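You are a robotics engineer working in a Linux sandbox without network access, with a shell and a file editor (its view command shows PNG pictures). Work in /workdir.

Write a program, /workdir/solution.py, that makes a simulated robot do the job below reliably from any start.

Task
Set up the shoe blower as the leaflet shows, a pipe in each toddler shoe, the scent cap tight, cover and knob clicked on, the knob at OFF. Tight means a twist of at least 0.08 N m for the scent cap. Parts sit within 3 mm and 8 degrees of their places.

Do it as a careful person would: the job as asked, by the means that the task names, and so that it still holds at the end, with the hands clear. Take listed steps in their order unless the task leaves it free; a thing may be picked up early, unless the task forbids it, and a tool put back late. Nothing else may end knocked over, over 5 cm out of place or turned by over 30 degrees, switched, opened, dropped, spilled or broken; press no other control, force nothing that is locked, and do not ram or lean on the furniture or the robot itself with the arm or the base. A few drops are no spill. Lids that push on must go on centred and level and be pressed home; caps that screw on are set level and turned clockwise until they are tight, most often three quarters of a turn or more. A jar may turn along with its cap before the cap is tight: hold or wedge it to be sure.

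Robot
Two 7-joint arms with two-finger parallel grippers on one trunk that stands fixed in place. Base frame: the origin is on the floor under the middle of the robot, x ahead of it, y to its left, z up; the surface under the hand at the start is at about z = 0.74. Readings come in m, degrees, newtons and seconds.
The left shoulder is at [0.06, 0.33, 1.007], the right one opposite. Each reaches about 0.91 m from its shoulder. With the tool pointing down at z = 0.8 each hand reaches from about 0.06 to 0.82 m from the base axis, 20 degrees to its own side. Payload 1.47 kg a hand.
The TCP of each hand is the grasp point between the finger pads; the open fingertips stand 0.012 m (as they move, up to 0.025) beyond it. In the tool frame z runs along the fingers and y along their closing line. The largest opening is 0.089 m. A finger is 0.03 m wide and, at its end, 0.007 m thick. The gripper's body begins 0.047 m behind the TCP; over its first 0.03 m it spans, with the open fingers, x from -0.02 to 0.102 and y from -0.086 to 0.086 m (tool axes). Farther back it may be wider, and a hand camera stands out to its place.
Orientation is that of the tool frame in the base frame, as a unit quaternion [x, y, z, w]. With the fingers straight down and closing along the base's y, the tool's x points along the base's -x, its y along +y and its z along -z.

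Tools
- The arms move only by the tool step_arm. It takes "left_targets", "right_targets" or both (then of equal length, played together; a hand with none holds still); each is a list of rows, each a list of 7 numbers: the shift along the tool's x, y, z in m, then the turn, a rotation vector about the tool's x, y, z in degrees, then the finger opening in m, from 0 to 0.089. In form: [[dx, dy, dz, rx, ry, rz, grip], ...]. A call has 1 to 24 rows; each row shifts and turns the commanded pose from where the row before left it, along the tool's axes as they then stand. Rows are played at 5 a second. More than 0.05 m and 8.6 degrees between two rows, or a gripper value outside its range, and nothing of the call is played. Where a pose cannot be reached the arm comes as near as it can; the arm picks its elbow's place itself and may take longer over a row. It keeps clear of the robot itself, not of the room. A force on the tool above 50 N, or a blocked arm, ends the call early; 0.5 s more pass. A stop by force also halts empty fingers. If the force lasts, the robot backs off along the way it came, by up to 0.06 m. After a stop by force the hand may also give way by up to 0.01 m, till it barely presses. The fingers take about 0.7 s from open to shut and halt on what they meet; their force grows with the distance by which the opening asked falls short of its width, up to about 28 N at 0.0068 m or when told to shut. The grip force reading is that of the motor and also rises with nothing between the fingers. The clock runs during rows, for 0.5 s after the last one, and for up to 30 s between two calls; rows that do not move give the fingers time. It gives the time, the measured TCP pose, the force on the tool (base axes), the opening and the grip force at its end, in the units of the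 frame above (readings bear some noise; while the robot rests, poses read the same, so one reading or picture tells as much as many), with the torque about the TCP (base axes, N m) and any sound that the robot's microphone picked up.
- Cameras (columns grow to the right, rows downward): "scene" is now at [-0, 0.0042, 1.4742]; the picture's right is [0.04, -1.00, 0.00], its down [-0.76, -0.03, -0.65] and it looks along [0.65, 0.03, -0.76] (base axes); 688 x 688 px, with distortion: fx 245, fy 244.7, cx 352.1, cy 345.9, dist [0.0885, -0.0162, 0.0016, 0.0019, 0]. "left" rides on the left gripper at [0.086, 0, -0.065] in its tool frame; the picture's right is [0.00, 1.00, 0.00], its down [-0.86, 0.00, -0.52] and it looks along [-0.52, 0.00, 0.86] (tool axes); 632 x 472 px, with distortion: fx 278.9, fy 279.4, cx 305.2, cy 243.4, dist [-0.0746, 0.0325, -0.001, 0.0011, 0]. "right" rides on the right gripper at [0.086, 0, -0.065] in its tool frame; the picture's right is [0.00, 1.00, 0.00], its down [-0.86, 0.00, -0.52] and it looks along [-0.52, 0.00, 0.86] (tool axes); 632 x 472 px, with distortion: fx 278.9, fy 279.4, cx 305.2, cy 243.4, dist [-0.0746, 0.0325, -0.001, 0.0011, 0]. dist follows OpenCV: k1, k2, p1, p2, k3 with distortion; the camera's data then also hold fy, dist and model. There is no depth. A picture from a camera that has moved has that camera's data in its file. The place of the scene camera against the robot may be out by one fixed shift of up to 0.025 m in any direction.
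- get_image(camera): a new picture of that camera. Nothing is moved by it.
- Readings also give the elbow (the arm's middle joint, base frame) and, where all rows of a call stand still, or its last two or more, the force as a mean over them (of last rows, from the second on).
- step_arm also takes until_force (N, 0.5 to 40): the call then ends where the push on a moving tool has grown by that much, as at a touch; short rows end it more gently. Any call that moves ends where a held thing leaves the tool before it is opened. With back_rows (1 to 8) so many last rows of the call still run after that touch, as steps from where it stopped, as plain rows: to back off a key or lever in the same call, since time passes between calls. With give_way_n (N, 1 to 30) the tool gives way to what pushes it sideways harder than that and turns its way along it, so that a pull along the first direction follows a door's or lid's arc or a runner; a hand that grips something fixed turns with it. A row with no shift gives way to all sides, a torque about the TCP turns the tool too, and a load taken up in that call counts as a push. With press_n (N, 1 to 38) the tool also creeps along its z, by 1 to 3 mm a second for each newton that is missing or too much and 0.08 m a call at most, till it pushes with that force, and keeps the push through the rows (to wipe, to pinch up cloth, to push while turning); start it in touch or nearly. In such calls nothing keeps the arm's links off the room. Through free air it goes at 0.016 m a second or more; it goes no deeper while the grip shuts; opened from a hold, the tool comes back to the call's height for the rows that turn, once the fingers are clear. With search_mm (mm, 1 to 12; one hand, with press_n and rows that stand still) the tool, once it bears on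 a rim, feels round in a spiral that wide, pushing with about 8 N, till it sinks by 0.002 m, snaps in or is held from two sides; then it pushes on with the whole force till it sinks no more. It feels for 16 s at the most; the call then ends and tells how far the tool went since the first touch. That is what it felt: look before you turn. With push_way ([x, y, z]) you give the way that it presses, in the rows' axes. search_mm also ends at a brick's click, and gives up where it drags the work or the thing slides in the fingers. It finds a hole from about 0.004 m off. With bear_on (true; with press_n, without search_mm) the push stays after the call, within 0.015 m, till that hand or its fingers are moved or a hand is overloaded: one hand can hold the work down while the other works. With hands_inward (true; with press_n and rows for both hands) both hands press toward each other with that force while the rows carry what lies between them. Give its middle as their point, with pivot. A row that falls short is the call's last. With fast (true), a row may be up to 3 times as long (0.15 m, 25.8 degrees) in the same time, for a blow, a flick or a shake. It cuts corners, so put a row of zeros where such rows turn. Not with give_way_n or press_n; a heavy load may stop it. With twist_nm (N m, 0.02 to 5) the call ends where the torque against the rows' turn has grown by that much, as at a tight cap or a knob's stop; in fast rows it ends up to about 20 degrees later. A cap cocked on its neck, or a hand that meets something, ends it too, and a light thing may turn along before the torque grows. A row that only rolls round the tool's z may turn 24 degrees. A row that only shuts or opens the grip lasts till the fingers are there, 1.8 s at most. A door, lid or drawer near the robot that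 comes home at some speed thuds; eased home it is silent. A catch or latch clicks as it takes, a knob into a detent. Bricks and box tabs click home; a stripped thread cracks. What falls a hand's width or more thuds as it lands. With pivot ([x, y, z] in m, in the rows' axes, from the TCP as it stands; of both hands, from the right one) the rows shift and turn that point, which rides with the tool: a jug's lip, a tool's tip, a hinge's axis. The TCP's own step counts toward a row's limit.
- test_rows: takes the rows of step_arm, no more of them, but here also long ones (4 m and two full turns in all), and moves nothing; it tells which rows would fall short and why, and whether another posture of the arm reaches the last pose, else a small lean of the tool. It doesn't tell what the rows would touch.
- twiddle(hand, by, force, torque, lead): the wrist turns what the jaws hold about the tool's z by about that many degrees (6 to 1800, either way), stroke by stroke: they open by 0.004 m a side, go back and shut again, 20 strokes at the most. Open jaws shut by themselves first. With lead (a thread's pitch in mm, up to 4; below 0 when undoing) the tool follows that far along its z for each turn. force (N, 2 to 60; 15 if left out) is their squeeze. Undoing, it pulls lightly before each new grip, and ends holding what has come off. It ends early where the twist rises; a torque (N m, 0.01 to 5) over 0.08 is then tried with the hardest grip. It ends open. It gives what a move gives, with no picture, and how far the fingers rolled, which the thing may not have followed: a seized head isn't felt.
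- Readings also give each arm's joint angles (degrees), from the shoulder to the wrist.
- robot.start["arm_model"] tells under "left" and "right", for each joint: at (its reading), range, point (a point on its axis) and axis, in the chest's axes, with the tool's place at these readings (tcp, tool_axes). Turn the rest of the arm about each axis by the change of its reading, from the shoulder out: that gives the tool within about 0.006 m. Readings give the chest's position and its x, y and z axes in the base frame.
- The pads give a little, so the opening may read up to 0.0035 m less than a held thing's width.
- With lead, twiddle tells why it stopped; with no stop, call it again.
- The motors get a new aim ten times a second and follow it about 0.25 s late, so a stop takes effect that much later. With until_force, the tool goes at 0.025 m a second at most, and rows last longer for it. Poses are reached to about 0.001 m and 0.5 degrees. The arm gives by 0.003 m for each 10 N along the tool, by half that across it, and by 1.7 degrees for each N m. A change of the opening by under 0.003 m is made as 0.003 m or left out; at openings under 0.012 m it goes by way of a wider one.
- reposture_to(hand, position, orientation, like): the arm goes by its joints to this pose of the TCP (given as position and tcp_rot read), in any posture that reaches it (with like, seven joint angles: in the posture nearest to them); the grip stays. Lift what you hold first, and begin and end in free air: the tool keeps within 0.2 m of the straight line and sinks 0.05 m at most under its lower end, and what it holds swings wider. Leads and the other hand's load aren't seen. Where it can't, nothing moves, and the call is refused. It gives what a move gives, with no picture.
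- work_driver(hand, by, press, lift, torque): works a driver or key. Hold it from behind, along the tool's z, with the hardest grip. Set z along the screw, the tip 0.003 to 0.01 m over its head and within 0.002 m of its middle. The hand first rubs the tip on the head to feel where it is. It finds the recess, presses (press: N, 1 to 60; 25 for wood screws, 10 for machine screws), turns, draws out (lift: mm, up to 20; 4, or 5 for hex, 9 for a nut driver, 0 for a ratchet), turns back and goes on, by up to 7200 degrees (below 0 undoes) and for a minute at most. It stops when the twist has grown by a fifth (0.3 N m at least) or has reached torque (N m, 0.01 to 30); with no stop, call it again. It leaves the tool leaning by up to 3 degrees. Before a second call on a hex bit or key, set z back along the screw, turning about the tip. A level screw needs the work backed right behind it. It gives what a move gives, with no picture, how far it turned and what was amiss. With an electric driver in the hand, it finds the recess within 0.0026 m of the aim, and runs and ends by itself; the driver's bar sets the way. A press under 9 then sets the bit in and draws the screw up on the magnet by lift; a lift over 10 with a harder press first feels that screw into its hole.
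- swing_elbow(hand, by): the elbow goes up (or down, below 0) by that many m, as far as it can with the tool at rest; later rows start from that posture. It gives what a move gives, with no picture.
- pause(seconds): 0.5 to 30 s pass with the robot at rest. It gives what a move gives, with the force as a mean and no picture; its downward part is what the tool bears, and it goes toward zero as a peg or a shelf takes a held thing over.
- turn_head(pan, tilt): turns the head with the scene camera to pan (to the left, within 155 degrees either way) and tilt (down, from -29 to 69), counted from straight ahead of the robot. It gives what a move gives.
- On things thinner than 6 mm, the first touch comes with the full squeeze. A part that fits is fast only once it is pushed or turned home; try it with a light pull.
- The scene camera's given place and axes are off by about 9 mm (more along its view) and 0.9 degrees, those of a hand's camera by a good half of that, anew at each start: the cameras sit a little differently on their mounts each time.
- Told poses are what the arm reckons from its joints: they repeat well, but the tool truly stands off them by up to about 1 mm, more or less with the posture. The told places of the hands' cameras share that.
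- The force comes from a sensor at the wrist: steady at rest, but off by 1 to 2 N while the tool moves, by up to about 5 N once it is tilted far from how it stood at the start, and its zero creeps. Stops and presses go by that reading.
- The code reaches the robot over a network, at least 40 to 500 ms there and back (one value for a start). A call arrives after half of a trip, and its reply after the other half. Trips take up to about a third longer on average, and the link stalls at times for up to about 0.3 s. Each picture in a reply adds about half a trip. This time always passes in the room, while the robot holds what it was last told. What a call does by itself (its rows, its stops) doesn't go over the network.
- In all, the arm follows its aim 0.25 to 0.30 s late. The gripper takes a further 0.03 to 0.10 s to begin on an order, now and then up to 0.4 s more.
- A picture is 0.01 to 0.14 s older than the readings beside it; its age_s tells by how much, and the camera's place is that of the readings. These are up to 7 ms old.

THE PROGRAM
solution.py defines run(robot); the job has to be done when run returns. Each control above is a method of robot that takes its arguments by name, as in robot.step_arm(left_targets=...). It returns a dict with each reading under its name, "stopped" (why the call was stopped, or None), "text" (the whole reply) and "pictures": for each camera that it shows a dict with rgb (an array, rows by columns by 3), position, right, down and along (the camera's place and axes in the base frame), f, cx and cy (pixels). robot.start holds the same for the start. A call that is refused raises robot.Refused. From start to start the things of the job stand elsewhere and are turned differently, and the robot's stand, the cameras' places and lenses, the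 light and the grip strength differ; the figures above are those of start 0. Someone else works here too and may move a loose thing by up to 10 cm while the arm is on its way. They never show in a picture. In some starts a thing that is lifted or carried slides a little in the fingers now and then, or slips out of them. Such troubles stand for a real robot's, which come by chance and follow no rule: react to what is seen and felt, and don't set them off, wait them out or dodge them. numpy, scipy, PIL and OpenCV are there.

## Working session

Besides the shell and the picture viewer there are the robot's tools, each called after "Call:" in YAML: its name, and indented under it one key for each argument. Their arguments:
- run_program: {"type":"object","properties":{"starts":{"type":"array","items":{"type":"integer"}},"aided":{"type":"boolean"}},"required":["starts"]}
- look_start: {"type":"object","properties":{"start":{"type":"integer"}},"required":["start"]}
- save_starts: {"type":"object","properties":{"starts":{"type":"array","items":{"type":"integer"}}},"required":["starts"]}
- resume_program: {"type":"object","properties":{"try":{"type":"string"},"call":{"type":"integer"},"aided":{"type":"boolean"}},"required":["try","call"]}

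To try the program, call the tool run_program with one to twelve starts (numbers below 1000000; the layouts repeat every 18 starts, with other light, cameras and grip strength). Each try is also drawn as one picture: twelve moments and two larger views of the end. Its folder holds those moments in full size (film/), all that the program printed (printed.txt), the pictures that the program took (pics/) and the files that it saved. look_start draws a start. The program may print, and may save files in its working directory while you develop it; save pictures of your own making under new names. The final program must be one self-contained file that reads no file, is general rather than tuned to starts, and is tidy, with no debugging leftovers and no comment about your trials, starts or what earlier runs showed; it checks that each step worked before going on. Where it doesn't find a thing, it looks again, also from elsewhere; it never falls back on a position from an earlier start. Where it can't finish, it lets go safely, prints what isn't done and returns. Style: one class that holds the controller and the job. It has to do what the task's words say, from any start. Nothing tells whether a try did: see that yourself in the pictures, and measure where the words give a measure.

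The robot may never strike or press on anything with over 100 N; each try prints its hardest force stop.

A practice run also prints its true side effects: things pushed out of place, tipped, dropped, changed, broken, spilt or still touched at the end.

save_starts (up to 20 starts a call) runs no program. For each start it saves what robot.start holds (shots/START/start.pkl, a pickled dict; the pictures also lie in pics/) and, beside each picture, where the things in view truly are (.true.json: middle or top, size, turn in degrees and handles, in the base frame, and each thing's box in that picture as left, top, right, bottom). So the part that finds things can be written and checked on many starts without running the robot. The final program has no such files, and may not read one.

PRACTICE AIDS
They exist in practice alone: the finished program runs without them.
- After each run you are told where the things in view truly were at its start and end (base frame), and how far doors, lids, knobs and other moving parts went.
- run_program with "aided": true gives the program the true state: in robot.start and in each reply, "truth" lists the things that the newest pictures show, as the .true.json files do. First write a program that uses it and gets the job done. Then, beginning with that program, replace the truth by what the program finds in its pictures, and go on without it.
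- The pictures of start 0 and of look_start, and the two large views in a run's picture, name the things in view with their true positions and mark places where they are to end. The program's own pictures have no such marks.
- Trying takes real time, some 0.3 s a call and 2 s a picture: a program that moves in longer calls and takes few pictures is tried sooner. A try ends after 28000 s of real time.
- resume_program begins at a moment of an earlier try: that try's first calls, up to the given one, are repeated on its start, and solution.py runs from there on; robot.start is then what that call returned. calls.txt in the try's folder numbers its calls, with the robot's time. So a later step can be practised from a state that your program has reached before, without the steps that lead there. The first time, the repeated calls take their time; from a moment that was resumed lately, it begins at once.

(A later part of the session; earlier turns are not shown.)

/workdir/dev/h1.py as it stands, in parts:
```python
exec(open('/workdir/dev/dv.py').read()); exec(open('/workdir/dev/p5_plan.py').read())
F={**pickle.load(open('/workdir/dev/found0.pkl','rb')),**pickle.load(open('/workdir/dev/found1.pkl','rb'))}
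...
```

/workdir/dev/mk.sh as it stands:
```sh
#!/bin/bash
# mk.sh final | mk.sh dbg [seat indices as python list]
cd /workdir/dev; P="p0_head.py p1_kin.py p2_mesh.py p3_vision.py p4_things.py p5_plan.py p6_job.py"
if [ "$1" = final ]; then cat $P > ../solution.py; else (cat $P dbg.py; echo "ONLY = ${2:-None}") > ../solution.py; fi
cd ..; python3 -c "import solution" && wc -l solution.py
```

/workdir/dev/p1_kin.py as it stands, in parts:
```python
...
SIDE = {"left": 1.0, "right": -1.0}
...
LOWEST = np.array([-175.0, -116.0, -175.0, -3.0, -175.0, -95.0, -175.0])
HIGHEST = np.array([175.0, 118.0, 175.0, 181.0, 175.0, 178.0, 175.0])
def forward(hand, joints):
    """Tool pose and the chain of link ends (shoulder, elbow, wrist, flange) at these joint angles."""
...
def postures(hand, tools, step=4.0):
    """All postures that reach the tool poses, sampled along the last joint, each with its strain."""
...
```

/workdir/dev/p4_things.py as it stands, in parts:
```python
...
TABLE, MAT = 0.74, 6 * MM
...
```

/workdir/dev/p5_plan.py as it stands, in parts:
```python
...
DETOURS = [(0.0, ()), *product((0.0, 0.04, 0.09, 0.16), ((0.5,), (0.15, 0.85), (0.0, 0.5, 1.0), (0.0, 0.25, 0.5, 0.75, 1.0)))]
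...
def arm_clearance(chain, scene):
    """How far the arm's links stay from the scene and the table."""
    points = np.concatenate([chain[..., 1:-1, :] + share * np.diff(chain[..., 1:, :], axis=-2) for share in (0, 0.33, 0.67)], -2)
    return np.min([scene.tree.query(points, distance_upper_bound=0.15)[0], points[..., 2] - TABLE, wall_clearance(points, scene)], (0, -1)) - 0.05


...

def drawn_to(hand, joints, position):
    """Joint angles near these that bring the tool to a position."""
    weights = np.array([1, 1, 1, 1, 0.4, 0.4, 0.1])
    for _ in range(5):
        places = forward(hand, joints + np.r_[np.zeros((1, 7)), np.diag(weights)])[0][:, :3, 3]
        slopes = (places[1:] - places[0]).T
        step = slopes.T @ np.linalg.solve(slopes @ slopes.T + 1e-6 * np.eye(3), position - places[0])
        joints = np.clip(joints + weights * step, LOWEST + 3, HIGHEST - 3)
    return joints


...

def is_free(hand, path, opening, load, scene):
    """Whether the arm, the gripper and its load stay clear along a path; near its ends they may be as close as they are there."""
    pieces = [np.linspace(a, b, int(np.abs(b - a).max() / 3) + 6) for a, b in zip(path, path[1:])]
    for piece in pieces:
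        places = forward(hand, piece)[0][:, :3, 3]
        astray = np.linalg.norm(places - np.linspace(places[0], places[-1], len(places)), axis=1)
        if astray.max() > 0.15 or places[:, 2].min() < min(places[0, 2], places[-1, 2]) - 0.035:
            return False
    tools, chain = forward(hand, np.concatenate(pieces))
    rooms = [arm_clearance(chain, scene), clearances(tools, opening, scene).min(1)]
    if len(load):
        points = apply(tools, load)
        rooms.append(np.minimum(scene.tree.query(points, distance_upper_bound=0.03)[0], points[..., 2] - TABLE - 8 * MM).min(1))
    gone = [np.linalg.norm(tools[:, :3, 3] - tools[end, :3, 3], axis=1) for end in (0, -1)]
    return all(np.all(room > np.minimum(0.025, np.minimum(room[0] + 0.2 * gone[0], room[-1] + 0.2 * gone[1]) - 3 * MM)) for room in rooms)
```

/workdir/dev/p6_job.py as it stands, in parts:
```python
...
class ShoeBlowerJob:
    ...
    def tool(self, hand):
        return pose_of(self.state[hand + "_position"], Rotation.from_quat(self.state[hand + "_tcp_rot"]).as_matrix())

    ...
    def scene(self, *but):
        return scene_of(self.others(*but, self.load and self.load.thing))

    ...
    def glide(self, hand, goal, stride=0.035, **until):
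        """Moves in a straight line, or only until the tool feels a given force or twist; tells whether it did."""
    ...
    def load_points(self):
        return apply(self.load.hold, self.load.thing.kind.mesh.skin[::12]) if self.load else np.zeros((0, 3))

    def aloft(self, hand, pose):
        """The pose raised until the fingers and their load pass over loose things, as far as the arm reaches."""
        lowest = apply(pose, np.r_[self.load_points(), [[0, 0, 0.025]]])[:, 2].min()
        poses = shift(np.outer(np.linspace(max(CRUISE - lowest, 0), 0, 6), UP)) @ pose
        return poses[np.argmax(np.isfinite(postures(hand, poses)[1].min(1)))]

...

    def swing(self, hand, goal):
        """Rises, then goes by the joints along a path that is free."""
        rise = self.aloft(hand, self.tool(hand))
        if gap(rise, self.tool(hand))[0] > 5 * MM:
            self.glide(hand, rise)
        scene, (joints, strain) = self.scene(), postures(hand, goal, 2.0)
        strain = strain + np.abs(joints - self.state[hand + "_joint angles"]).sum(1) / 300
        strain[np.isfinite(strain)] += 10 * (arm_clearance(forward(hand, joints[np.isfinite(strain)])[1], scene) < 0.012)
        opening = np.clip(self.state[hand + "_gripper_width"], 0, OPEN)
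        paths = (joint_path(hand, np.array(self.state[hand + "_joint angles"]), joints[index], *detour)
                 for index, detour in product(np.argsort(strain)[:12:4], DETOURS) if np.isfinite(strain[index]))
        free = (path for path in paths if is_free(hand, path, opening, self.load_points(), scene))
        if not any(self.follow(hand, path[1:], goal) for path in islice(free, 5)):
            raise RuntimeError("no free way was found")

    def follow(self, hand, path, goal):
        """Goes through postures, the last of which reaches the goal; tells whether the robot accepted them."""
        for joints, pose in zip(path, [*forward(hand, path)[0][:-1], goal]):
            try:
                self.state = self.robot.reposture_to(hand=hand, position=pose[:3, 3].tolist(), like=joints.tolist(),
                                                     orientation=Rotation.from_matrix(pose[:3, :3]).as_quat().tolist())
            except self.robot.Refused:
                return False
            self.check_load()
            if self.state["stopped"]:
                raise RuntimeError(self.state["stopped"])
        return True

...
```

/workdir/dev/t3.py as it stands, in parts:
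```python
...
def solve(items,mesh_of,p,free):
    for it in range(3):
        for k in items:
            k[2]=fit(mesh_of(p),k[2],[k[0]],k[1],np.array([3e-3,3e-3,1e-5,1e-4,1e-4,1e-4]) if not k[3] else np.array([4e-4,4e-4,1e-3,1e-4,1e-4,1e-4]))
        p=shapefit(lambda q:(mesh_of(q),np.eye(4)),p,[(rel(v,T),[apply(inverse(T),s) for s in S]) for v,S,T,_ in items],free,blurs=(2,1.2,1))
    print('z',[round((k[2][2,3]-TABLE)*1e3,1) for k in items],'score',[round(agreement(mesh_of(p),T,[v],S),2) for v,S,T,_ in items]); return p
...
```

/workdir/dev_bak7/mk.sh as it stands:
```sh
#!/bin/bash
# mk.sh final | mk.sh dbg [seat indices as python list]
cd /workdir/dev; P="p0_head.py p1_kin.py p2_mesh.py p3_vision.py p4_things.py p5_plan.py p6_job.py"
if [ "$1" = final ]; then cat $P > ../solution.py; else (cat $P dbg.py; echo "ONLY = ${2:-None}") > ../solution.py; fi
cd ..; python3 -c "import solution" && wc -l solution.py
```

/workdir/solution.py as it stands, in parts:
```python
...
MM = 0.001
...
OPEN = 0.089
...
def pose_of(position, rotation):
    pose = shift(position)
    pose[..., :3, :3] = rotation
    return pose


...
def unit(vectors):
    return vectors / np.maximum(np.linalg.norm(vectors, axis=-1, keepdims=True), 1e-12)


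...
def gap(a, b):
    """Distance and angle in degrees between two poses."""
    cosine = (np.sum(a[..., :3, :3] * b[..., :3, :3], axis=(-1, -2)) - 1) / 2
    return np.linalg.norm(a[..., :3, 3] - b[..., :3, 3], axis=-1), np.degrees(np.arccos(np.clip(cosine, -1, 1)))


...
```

```bash
cd /workdir; cp -r dev dev_bak8; python3 - <<'EOF'
import re
p='dev/p5_plan.py'; s=open(p).read()
a=s.index('def drawn_to'); b=s.index('def is_free')
s=s[:a]+'''def drawn_to(hand, joints, position, way):
    """Joint angles near these that bring the tool to a position and point it roughly along a way."""
    weights, lever = np.array([1, 1, 1, 1, 0.6, 1, 0.1]), 0.05
    for _ in range(6):
        tools = forward(hand, joints + np.r_[np.zeros((1, 7)), np.diag(weights)])[0]
        places = np.c_[tools[:, :3, 3], lever * tools[:, :3, 2]]
        slopes = (places[1:] - places[0]).T
        step = slopes.T @ np.linalg.solve(slopes @ slopes.T + 1e-6 * np.eye(6), np.r_[position, lever * way] - places[0])
        joints = np.clip(joints + weights * step, LOWEST + 3, HIGHEST - 3)
    return joints


def joint_path(hand, first, last, height, shares):
    """Postures from the first to the last, by way of some that hold the tool so much above the higher end."""
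    start, end = forward(hand, [first, last])[0]
    top = max(start[2, 3], end[2, 3])
    level, path = max(top, min(top + height, TABLE + 0.45)), [first]
    for share in shares:
        between = start + share * (end - start)
        path.append(drawn_to(hand, first + share * (last - first), np.r_[between[:2, 3], level], unit(between[:3, 2])))
    return [*path, last]


'''+s[b:]
open(p,'w').write(s)
p='dev/p6_job.py'; s=open(p).read()
a=s.index('    def swing(self'); b=s.index('    def follow(self')
s=s[:a]+'''    def swing(self, hand, goal):
        """Rises, then goes to a pose, if need be by way of the open space in front of the shoulder."""
        rise = self.aloft(hand, self.tool(hand))
        if gap(rise, self.tool(hand))[0] > 5 * MM:
            self.glide(hand, rise)
        if not self.sweep(hand, goal):
            halfway = pose_of((0.45, 0.25 * SIDE[hand], TABLE + 0.28), self.tool(hand)[:3, :3])
            if not (np.isfinite(postures(hand, goal)[1].min()) and self.sweep(hand, halfway) and self.sweep(hand, goal)):
                raise RuntimeError("no free way was found")

    def sweep(self, hand, goal):
        """Goes by the joints along a path that is free; tells whether there was one."""
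        scene, (joints, strain) = self.scene(), postures(hand, goal, 2.0)
        strain = strain + np.abs(joints - self.state[hand + "_joint angles"]).sum(1) / 300
        strain[np.isfinite(strain)] += 10 * (arm_clearance(forward(hand, joints[np.isfinite(strain)])[1], scene) < 0.012)
        opening = np.clip(self.state[hand + "_gripper_width"], 0, OPEN)
        paths = (joint_path(hand, np.array(self.state[hand + "_joint angles"]), joints[index], *detour)
                 for index, detour in product(np.argsort(strain)[:12:4], DETOURS) if np.isfinite(strain[index]))
        free = (path for path in paths if is_free(hand, path, opening, self.load_points(), scene))
        return any(self.follow(hand, path[1:], goal) for path in islice(free, 5))

'''+s[b:]
open(p,'w').write(s)
EOF
dev/mk.sh dbg; cat dev/h5.py | head -60
```

```text
1954 solution.py
# offline: plan for the riser that was dropped in 018_start16, and find the leaning pipe of 018_start13
exec(open('/workdir/dev/t1.py').read().split("if __name__=='__main__':\n  for")[0])
def mark(j):
    for s in j.seats:
        for t in j.spare(s.kind):
            if gap(s.pose,t.pose)[0]<.012 and not s.done: s.part,s.done=t,True
def tell(j,c):
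    g=c.grasp.pose; o=j.blower.pose[:3,3]
    print('  ',c.thing.kind.name,c.hand[0],'%.1f w%d'%(c.cost,c.grasp.width*1000),V((c.start[:3,3]-o)*1000),desc(c.start@g),'->','seat' if c.place.kind else 'station',V((c.end[:3,3]-o)*1000),'t%d'%tilt_of(c.end),desc(c.end@g),flush=True)
def play(j,seat):
    for _ in range(7):
        t=time.time(); c=j.plan(seat); tell(j,c); c.thing.pose=c.end
        if c.place.kind: seat.done=True; return
if __name__=='__main__':
    v=pic('018_start16',38); j=fake(v); mark(j)
    for t in j.all_of(RISER):
        if gap(j.seats[7].pose,t.pose)[0]<.012: print('ok')
    j.seats=j.seats[5:]; play(j,j.seats[3])
    vs=[pic('018_start13',n) for n in range(1,15)]; j=fake(vs[-1]); j.things=[t for t in j.things]
    for n in range(9,15):
        j.views=vs[:n]; j.find(PIPE,[j.blower.pose[:3,3]+(.0877,-.389,0)],np.array([.2,.2,0]),.12); print(n,len(j.all_of(PIPE)))
        if len(j.all_of(PIPE))==4: print(j.things[-1].score,Dbg.err(Record(robot=Record(truth=vs[9].truth)),PIPE,j.things[-1].pose)); break
```

```bash
cd /workdir; cat dev/p3_vision.py
```

```text
# ---------------------------------------------------------------- pictures

BOX = block((0, 0, 0), (1, 1, 1)).triangles / MM
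# Doubts in a pose: three shifts and three turns.
LOOSE = np.repeat([8 * MM, 0.2], 3)
SLID = np.array([12 * MM, 12 * MM, 0.1 * MM, 0.001, 0.001, 0.25])
HELD = np.array([0.8 * MM, 0.8 * MM, 0.8 * MM, 0.01, 0.015, 0.02])
SAGGED = np.array([1.2 * MM, 0.8 * MM, 1.5 * MM, 0.01, 0.03, 0.02])
SLIPPED = np.array([6 * MM, 1.5 * MM, 6 * MM, 0.02, 0.2, 0.04])
FINE, WIDE = (4.0, 2.0, 1.2), (14.0, 9.0, 5.0, 3.0, 1.5, 1.2)


def make_view(picture):
    """An undistorted picture with the told place of its camera."""
    lens = np.array([[picture["f"], 0, picture["cx"]], [0, picture.get("fy", picture["f"]), picture["cy"]], [0, 0, 1.0]])
    height, width = picture["rgb"].shape[:2]
    u, v = cv2.initUndistortRectifyMap(lens, np.array(picture.get("dist", np.zeros(5)), float), None, lens,
                                       (width, height), cv2.CV_32FC1)
    rgb = cv2.remap(np.asarray(picture["rgb"], np.float32), u, v, cv2.INTER_CUBIC, borderMode=cv2.BORDER_REPLICATE)
    axes = Rotation.from_matrix(np.column_stack([picture["right"], picture["down"], picture["along"]])).as_matrix()
    told = pose_of(picture["position"], axes)
    valid = (u > 2) & (u < width - 3) & (v > 2) & (v < height - 3)
    valid[:3] = valid[-3:] = valid[:, :3] = valid[:, -3:] = False
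    return Record(rgb=cv2.GaussianBlur(np.clip(rgb, 0, 255), (0, 0), 0.7), valid=valid, told=told, lens=lens)


def correct(view, errors):
    """Allows for a camera's errors: three shifts, three turns, two focal lengths and the picture's centre."""
    view.pose = view.told @ twist(errors[:6])
    view.focal, view.centre = view.lens.diagonal()[:2] * (1 + errors[6:8]), view.lens[:2, 2] + errors[8:]


def settle_view(view, errors, white):
    """Completes a view with its camera's true place, its tones and the gripper's shape in it."""
    correct(view, errors)
    view.white = np.float32(white)
    view.tone = tones(view.rgb / view.white)
    blocks = [apply(view.tool, BOX * (high - low + 2) * MM + (low - 1) * MM) for low, high in hand_blocks(view.opening)]
    view.hand, clear = np.concatenate(blocks), view.valid.astype(np.uint8)
    for corners in blocks:
        pixels, depth = project(view, corners.reshape(-1, 3))
        if np.sum(depth > 5 * MM) > 3:
            cv2.fillConvexPoly(clear, cv2.convexHull(np.clip(pixels[depth > 5 * MM], -3000, 3000).astype(np.int32)), 0)
    view.clear = clear > 0
    return view


def tones(colours):
    """Two measures of hue and one of light."""
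    red, green, blue = np.moveaxis(np.log(colours + 0.06, dtype=np.float32), -1, 0)
    return np.stack([red - green, blue - green, np.maximum(np.maximum(red, green), blue)], -1)


def likeness(tone, paint):
    """How well tones suit paints, from 0 to 1."""
    red, blue, play, dark, bright = np.moveaxis(PALETTE[paint], -1, 0)
    beyond = np.maximum(np.maximum(dark - tone[..., 2], tone[..., 2] - bright), 0) / 0.12
    play = play + 0.09 * np.maximum(-1.25 - tone[..., 2], 0)
    return (1 + (((tone[..., 0] - red) ** 2 + (tone[..., 1] - blue) ** 2) / play ** 2 + beyond ** 2) ** 2 / 8) ** -1


def project(view, points):
    local = (points - view.pose[:3, 3]) @ view.pose[:3, :3]
    return local[..., :2] / np.maximum(local[..., 2:], 1e-3) * view.focal + view.centre, local[..., 2]


def shows(view, point):
    """Whether a point lies well within a picture, and near enough."""
    pixel, depth = project(view, point)
    return bool(0.05 < depth < 0.5 and np.all(np.abs(pixel - view.centre) < 0.8 * view.centre))


def lookup(image, pixels):
    """Nearest values of an image; pixels outside it take the border's."""
    column = np.clip(np.rint(pixels[..., 0]), 0, image.shape[1] - 1).astype(np.intp)
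    return image[np.clip(np.rint(pixels[..., 1]), 0, image.shape[0] - 1).astype(np.intp), column]


def hidden(view, points, triangles, margin=0.8 * MM):
    """Which points lie behind any of the triangles."""
    pixels, depth = project(view, points)
    corners, far = project(view, triangles)
    low, high = corners.min(1), corners.max(1)
    edge1, edge2 = corners[:, 1] - corners[:, 0], corners[:, 2] - corners[:, 0]
    area = edge1[:, 0] * edge2[:, 1] - edge1[:, 1] * edge2[:, 0]
    near = np.flatnonzero((far.min(1) > 5 * MM) & (area < -1e-6) & (high > pixels.min(0, initial=1e9)).all(1)
                          & (low < pixels.max(0, initial=-1e9)).all(1))
    u, v = pixels[:, :1], pixels[:, 1:]
    i, j = np.nonzero((u >= low[near, 0]) & (u <= high[near, 0]) & (v >= low[near, 1]) & (v <= high[near, 1]))
    j = near[j]
    offset = pixels[i] - corners[j, 0]
    s = (offset[:, 0] * edge2[j, 1] - offset[:, 1] * edge2[j, 0]) / area[j]
    t = (offset[:, 1] * edge1[j, 0] - offset[:, 0] * edge1[j, 1]) / area[j]
    nearness = (1 - s - t) / far[j, 0] + s / far[j, 1] + t / far[j, 2]
    covered = (s >= 0) & (t >= 0) & (s + t <= 1) & (nearness * (depth[i] - margin) > 1)
    return np.bincount(i[covered], minlength=len(points)) > 0


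def outline(view, mesh, pose, screens=()):
    """The visible edge samples of a mesh: pixels, directions across them and the paints on both sides."""
    eye = apply(inverse(pose), view.pose[None, :3, 3])
    facing = np.einsum("nsj,nj->ns", mesh.sides, eye - mesh.points) > 0
    index = np.flatnonzero((facing[:, 0] != facing[:, 1]) | (facing[:, 0] & mesh.sharp))
    points = apply(pose, mesh.points[index])
    pixels, depth = project(view, points)
    keep = lookup(view.valid, pixels) & (depth > 0.03)
    keep[keep] = ~hidden(view, points[keep], np.concatenate([apply(pose, mesh.triangles), view.hand, *screens]))
    index, points, pixels = index[keep], points[keep], pixels[keep]
    along = (project(view, points + 1e-4 * mesh.tangents[index] @ pose[:3, :3].T)[0] - pixels) / 1e-4
    return Record(index=index, points=points, pixels=pixels, across=unit(along) @ [[0, -1], [1, 0]],
                  coats=np.where(facing[index], mesh.coats[index], ANY),
                  weight=np.minimum(np.linalg.norm(along, axis=1) * mesh.length[index], 6.0))


def colour_steps(view, line, reach):
    """The strongest steps in colour across each edge sample: their offsets in pixels and their credit."""
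    offsets = np.arange(-reach - 3, reach + 3.1)
    grid = line.pixels[:, None] + offsets[:, None] * line.across[:, None]
    sideways = (line.across @ [[0, -1], [1, 0]])[:, None]
    strip = sum(cv2.remap(view.rgb, (grid + k * sideways).astype(np.float32), None, cv2.INTER_LINEAR,
                          borderMode=cv2.BORDER_REPLICATE) for k in (-1.3, 0, 1.3)) / 3
    slope = np.linalg.norm(strip[:, 2:] - strip[:, :-2], axis=2) / 2
    before, middle, after = slope[:, 1:-3], slope[:, 2:-2], slope[:, 3:-1]
    place = offsets[3:-3] + np.clip((before - after) / np.minimum(before + after - 2 * middle, -1e-6) / 2, -0.5, 0.5)
    credit = (middle >= before) * (middle > after) * middle ** 2 / (middle ** 2 + 3.5 ** 2)
    tone = tones(strip / view.white)
    credit *= (0.2 + 0.8 * likeness(tone[:, 5:-1], line.coats[:, :1])) * (0.2 + 0.8 * likeness(tone[:, 1:-5], line.coats[:, 1:]))
    best = np.argsort(-credit, axis=1)[:, :4]
    return np.take_along_axis(place, best, 1), np.take_along_axis(credit, best, 1)


def motion_across(view, line, pivot):
    """Pixels that the samples move across their edges for a shift and a turn about the pivot."""
    local = (line.points - view.pose[:3, 3]) @ view.pose[:3, :3]
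    lateral = line.across * view.focal / local[:, 2:]
    push = np.column_stack([lateral, -np.sum(lateral * local[:, :2], 1) / local[:, 2]]) @ view.pose[:3, :3].T
    return np.column_stack([push, np.cross(line.points - pivot, push)])


def step_toward(rows, blur, doubt, drift):
    """The change of some values that draws edge samples onto the steps near them.

    rows hold the samples' motions for each value, their weights and their steps; drift is the change made so far.
    """
    motion, weight, places, credit = map(np.concatenate, zip(*rows))
    stiffness, change = np.diag(1 / np.square(doubt)), np.zeros(len(doubt))
    for narrowing in (1.0, 1.0, 0.8, 0.8, 0.6, 0.6):
        share = credit * np.exp(-0.5 * ((places - (motion @ change)[:, None]) / (blur * narrowing)) ** 2)
        total = share.sum(1) + 1e-9
        weighted = motion.T * (weight / (6 * blur ** 2) * total / (total + 0.25))
        change = np.linalg.solve(weighted @ motion + stiffness, weighted @ ((share * places).sum(1) / total) - stiffness @ drift)
    return change


def fit(mesh, pose, views, screens, doubt, blurs=(4.0, 2.0, 1.0), axes=np.eye(3)):
    """Moves a mesh until its edges lie on the pictures' edges.

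    screens are triangles that may hide it; doubt is that in the first pose, along and about the given axes.
    """
    first, middle, axes = pose, mesh.skin.mean(0, keepdims=True), np.kron(np.eye(2), axes)
    for blur in blurs:
        pivot = apply(pose, middle)[0]
        lines = [(view, outline(view, mesh, pose, screens)) for view in views]
        rows = [(motion_across(view, line, pivot) @ axes, line.weight, *colour_steps(view, line, int(2.5 * blur) + 1))
                for view, line in lines if len(line.weight)]
        if rows:
            drift = np.r_[pivot - apply(first, middle)[0], Rotation.from_matrix(pose[:3, :3] @ first[:3, :3].T).as_rotvec()]
            pose = shift(pivot) @ twist(axes @ step_toward(rows, blur, doubt, drift @ axes)) @ shift(-pivot) @ pose
    return pose


def agreement(mesh, pose, views, screens):
    """How well the pictures bear out a pose, from 0 to 1."""
    edges, seen, colour, skin = 0.0, 1e-9, 0.0, 1e-9
    every = slice(None, None, len(mesh.skin) // 250 + 1)
    points, normals, paints = apply(pose, mesh.skin[every]), mesh.normals[every] @ pose[:3, :3].T, mesh.paints[every]
    for view in views:
        line = outline(view, mesh, pose, screens)
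        if len(line.weight) == 0:
            continue
        places, credit = colour_steps(view, line, 3)
        edges += line.weight @ np.max(credit * np.exp(-0.5 * (places / 1.2) ** 2), 1)
        seen += line.weight.sum()
        pixels, depth = project(view, points)
        weight = np.sum(normals * unit(view.pose[:3, 3] - points), 1) * lookup(view.valid, pixels) * (paints != ANY) / depth ** 2
        shown = np.flatnonzero((weight > 0) & (depth > 0.03))
        shown = shown[~hidden(view, points[shown], np.concatenate([apply(pose, mesh.triangles), view.hand, *screens]))]
        colour += weight[shown] @ likeness(lookup(view.tone, pixels[shown]), paints[shown])
        skin += weight[shown].sum()
    return edges / (seen + 60) * np.sqrt(colour / skin)


def imprint(view, mesh, pose, screens):
    """The mesh with its edges where a picture truly shows them, and with the screened ones: it finds the thing again from that side."""
    line = outline(view, mesh, pose)
    if len(line.weight) == 0:
        return mesh
    screened = ~np.isin(line.index, outline(view, mesh, pose, screens).index)
    places, credit = colour_steps(view, line, 6)
    credit *= np.exp(-0.5 * (places / 3) ** 2)
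    keep, places[screened] = screened | (credit.max(1) > 0.12), 0
    offsets = np.take_along_axis(places, credit.argmax(1)[:, None], 1) * line.across / view.focal * project(view, line.points)[1][:, None]
    points, index = apply(inverse(pose), line.points + offsets @ view.pose[:3, :2].T)[keep], line.index[keep]
    toward = unit(apply(inverse(pose), view.pose[None, :3, 3]) - points)
    return Record(**{**vars(mesh), "triangles": mesh.triangles[:0], "points": points, "tangents": mesh.tangents[index], "coats": line.coats[keep],
                     "sides": np.stack([toward, toward], 1), "sharp": keep[keep], "length": mesh.length[index]})


def squeezed(mesh, way, share):
    """The mesh with its edges as they lie when a grip takes a share off its width along a direction."""
    return Record(**{**vars(mesh), "points": mesh.points - np.outer((mesh.points - mesh.skin.mean(0)) @ way * share, way)})


def best_fit(mesh, views, screens, guesses):
    """The score and pose of the best fit from some guesses (pose, doubt, blurs); a later one has to be clearly better."""
    best = (-1.0, None)
    for pose, doubt, blurs in guesses:
        pose = fit(mesh, pose, views, screens, doubt, blurs)
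        score = agreement(mesh, pose, views, screens)
        if score > 1.12 * best[0]:
            best = (score, pose)
    return best


def held_fit(edges, view, held):
    """Where a part in the fingers lies; any change needs proof, and a slide downward the least."""
    guesses = [(held, HELD, FINE), *[(shift(0, 0, -sag * MM) @ held, SAGGED, FINE) for sag in (4, 8, 12)], (held, SLIPPED, WIDE)]
    poses = np.array([fit(edges, pose, [view], [], doubt, blurs, view.tool[:3, :3]) for pose, doubt, blurs in guesses])
    moves = apply(poses - held, edges.skin).mean(1)
    sags = np.maximum(-moves[:, 2], 0)
    proof = 1 + gap(poses, held)[1] / 40 + np.linalg.norm(moves + np.outer(sags, UP), axis=1) / (25 * MM) + sags / (60 * MM)
    proof[1:] += 0.1
    return poses[np.argmax([agreement(edges, pose, [view], []) for pose in poses] / proof)]


def paint_peaks(views, paint, radius, low, high, most):
    """Places in a box that several pictures show in one paint, the best first."""
    grid = np.stack(np.meshgrid(*[np.arange(a, b, 5 * MM) for a, b in zip(low, high)], indexing="ij"), -1)
    votes, voters = np.zeros((2,) + grid.shape[:3], np.float32)
    for view in views:
        pixels, depth = project(view, grid)
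        seen = lookup(view.clear, pixels) & (depth > 0.05) & (depth < 0.6)
        votes += seen * lookup(likeness(view.tone, paint), pixels)
        voters += seen
    share, width = (votes / (voters + 1)) ** 2, radius / (10 * MM)
    strength = gaussian_filter(share, width) - gaussian_filter(share, 2.5 * width)
    peaks = (strength == maximum_filter(strength, 2 * int(width) + 3)) & (strength > 0.01)
    return grid[peaks][np.argsort(-strength[peaks])[:most]]


def rough_scores(mesh, poses, views, width=3.5 * MM):
    """A quick, forgiving score for many poses: the right paint inside the outline and another colour outside it."""
    edge, every = slice(None, None, len(mesh.points) // 500 + 1), slice(None, None, len(mesh.skin) // 70 + 1)
    points, sides, coats = mesh.points[edge], mesh.sides[edge], mesh.coats[edge]
    skin, normals, paints = mesh.skin[every], mesh.normals[every], mesh.paints[every]
    sums = np.zeros((4, len(poses)))
    for view in views:
        eyes = apply(inverse(poses), view.pose[None, :3, 3])[:, 0]

        def pixels_of(which, local):
            pixels, depth = project(view, np.einsum("nij,nj->ni", poses[which, :3, :3], local) + poses[which, :3, 3])
            return pixels, lookup(view.clear, pixels) * (depth > 0.03) * 0.3 / np.maximum(depth, 0.15)

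        facing = np.einsum("pj,nsj->pns", eyes, sides, optimize=True) > np.einsum("nsj,nj->ns", sides, points)
        which, index = np.nonzero(facing[..., 0] != facing[..., 1])
        ray, out = unit(points[index] - eyes[which]), sides[index].sum(1)
        out = unit(out - ray * np.sum(out * ray, 1, keepdims=True)) * width
        (inner, weight), (outer, _) = pixels_of(which, points[index] - out), pixels_of(which, points[index] + out)
        step = np.sum((lookup(view.rgb, inner) - lookup(view.rgb, outer)) ** 2, 1)
        coat = coats[index, facing[which, index, 1].astype(int)]
        value = likeness(lookup(view.tone, inner), coat) * step / (step + 20.0 ** 2)
        value *= 1 - 0.6 * likeness(lookup(view.tone, outer), coat) * (coat != ANY)
        sums[:2] += [np.bincount(which, w, len(poses)) for w in (weight * value, weight)]
        which, index = np.nonzero((eyes @ normals.T > np.sum(normals * skin, 1)) & (paints != ANY))
        pixels, weight = pixels_of(which, skin[index] - normals[index] * MM)
        sums[2:] += [np.bincount(which, w, len(poses)) for w in (weight * likeness(lookup(view.tone, pixels), paints[index]), weight)]
    return (sums[0] / (sums[1] + 20) + 0.1) * sums[2] / (sums[3] + 15)


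def likely_poses(kind, views, low, high, most):
    """Rough poses of things of one kind within a box whose bottom is the table, the likeliest first."""
    random = np.random.default_rng(0)
    anchors = paint_peaks(views, kind.paint, kind.radius, low, high, 2 * most + 6)
    if len(anchors) == 0:
        return []
    poses = np.concatenate(shift(anchors)[:, None, None] @ kind.rests)
    middle = kind.mesh.skin.mean(0)
    for keep, play in ((8, 1.0), (6, 0.7), (5, 0.5), (4, 0.3), (4, 0.0)):
        height = apply(poses, kind.hull)[..., 2].min(-1) - low[2]
        aloft = height > 30 * MM
        poses[..., 2, 3] += np.where(aloft, 0, np.clip(height, 0, 8 * MM) - height)
        scores = rough_scores(kind.mesh, poses.reshape(-1, 4, 4), views).reshape(aloft.shape) * np.where(aloft, 0.7, 1)
        best = np.argsort(-scores.max(1))[:keep * (most + 1)]
        poses = np.take_along_axis(poses[best], np.argsort(-scores[best])[:, :4, None, None], 1)
        if play:
            changes = random.normal(size=(64, 6)) * play * np.repeat([4 * MM, 0.12], 3)
            changes[:4] = 0
            poses = np.tile(poses, (1, 16, 1, 1)) @ shift(middle) @ twist(changes) @ shift(-middle)
    return poses[:, 0]


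def turned_to_marks(kind, pose, views):
    """Of the poses with the same outline, the one whose light and dark marks the pictures show."""
    poses = pose @ kind.lookalikes
    credit = np.zeros(len(poses))
    for view, (light, dark, normal, contrast) in product(views, kind.marks):
        (light, _), (dark, depth) = project(view, apply(poses, light)), project(view, apply(poses, dark))
        facing = poses[:, :3, :3] @ normal @ unit(view.pose[:3, 3] - pose[:3, 3])
        weight = np.maximum(facing - 0.25, 0) * lookup(view.clear, light).all(1) * lookup(view.clear, dark).all(1) / depth[:, 0] ** 2
        pale = lookup(view.rgb[..., 1], light).mean(1) if light.size else 0.2 * view.white[1]
        ratio = (pale + 8) / (lookup(view.rgb[..., 1], dark).mean(1) + 8)
        credit += weight * np.tanh((np.log(ratio) / contrast - 1) / 3)
    return poses[np.argmax(credit)]


def levelled(kind, pose):
    """The pose turned about the part's middle until its most upright axis is plumb."""
    axis = pose[:3, np.argmax(np.abs(pose[2, :3]))]
    middle = apply(pose, kind.mesh.skin).mean(0)
    return shift(middle) @ pose_of(np.zeros(3), turn_onto(axis * np.sign(axis[2]), UP)) @ shift(-middle) @ pose


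def rested(kind, pose, supports):
    """The pose laid flat on the nearest of some heights, if it is nearly so."""
    level = levelled(kind, pose)
    above = apply(level, kind.hull)[:, 2].min() - np.array(supports)
    for flat in (shift(0, 0, -above[np.argmin(np.abs(above))]) @ level, level):
        if np.linalg.norm(apply(flat, kind.hull) - apply(pose, kind.hull), axis=1).max() < 3 * MM:
            return flat
    return pose


def refined(kind, pose, views, screens):
    """The best fit near a rough pose, and its score."""
    tries = []
    wide = (8.0, 5.0, 3.0, 1.5, 1.0)
    for start, blurs in ((pose, (3.0, 1.5, 1.0)), (pose, wide), (levelled(kind, pose), wide[1:])):
        end = fit(kind.mesh, start, views, screens, LOOSE, blurs)
        tries.append((agreement(kind.mesh, end, views, screens), end))
    return max(tries, key=lambda entry: entry[0])


def without(view, things):
    """The view with these things blotted out."""
    blot = np.zeros(view.clear.shape, np.uint8)
    for thing in things:
        pixels, depth = project(view, apply(thing.pose, thing.kind.mesh.skin))
        column, row = np.rint(pixels[lookup(view.valid, pixels) & (depth > 0.03)]).astype(int).T
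        blot[row, column] = 1
    blot = cv2.erode(cv2.dilate(blot, np.ones((11, 11), np.uint8)), np.ones((9, 9), np.uint8))
    return Record(**{**vars(view), "clear": view.clear & (blot == 0)})


def screens_of(things):
    return [apply(thing.pose, thing.kind.mesh.triangles) for thing in things]


def sunk_into(kind, pose, thing):
    """The share of a part's top and sides that would lie in another thing."""
    points = apply(inverse(thing.pose) @ pose, kind.mesh.skin[kind.mesh.normals @ pose[2, :3] > -0.5][::6])
    distance, nearest = thing.kind.tree.query(points)
    depth = np.sum((thing.kind.mesh.skin[nearest] - points) * thing.kind.mesh.normals[nearest], 1)
    return np.mean((depth > -1.5 * MM) & (distance < np.maximum(4 * MM, 1.5 * depth)))


def seek(kind, views, low, high, known, wanted):
    """Finds up to so many things of one kind within a box, besides the known things."""
    found = []
    while len(found) < wanted:
        count, alike = len(found), [thing for thing in known + found if kind.paint in thing.kind.mesh.paints]
        screens = screens_of(known + found)
        rough = likely_poses(kind, [without(view, alike) for view in views], low, high, wanted - count)
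        fits = [fit(kind.mesh, pose, views, screens, LOOSE) for pose in rough
                if all(sunk_into(kind, pose, thing) < 0.5 for thing in alike)]
        scores = np.array([agreement(kind.mesh, pose, views, screens) for pose in fits])
        for index in np.argsort(-scores):
            if len(found) < wanted and all(sunk_into(kind, fits[index], thing) < 0.2 for thing in known + found):
                score, pose = refined(kind, fits[index], views, screens_of(known + found))
                if score < kind.least * (1.3 if len(found) > count else 1):
                    break
                found.append(Record(kind=kind, pose=turned_to_marks(kind, pose, views), score=score))
        if len(found) == count:
            break
    return found
```

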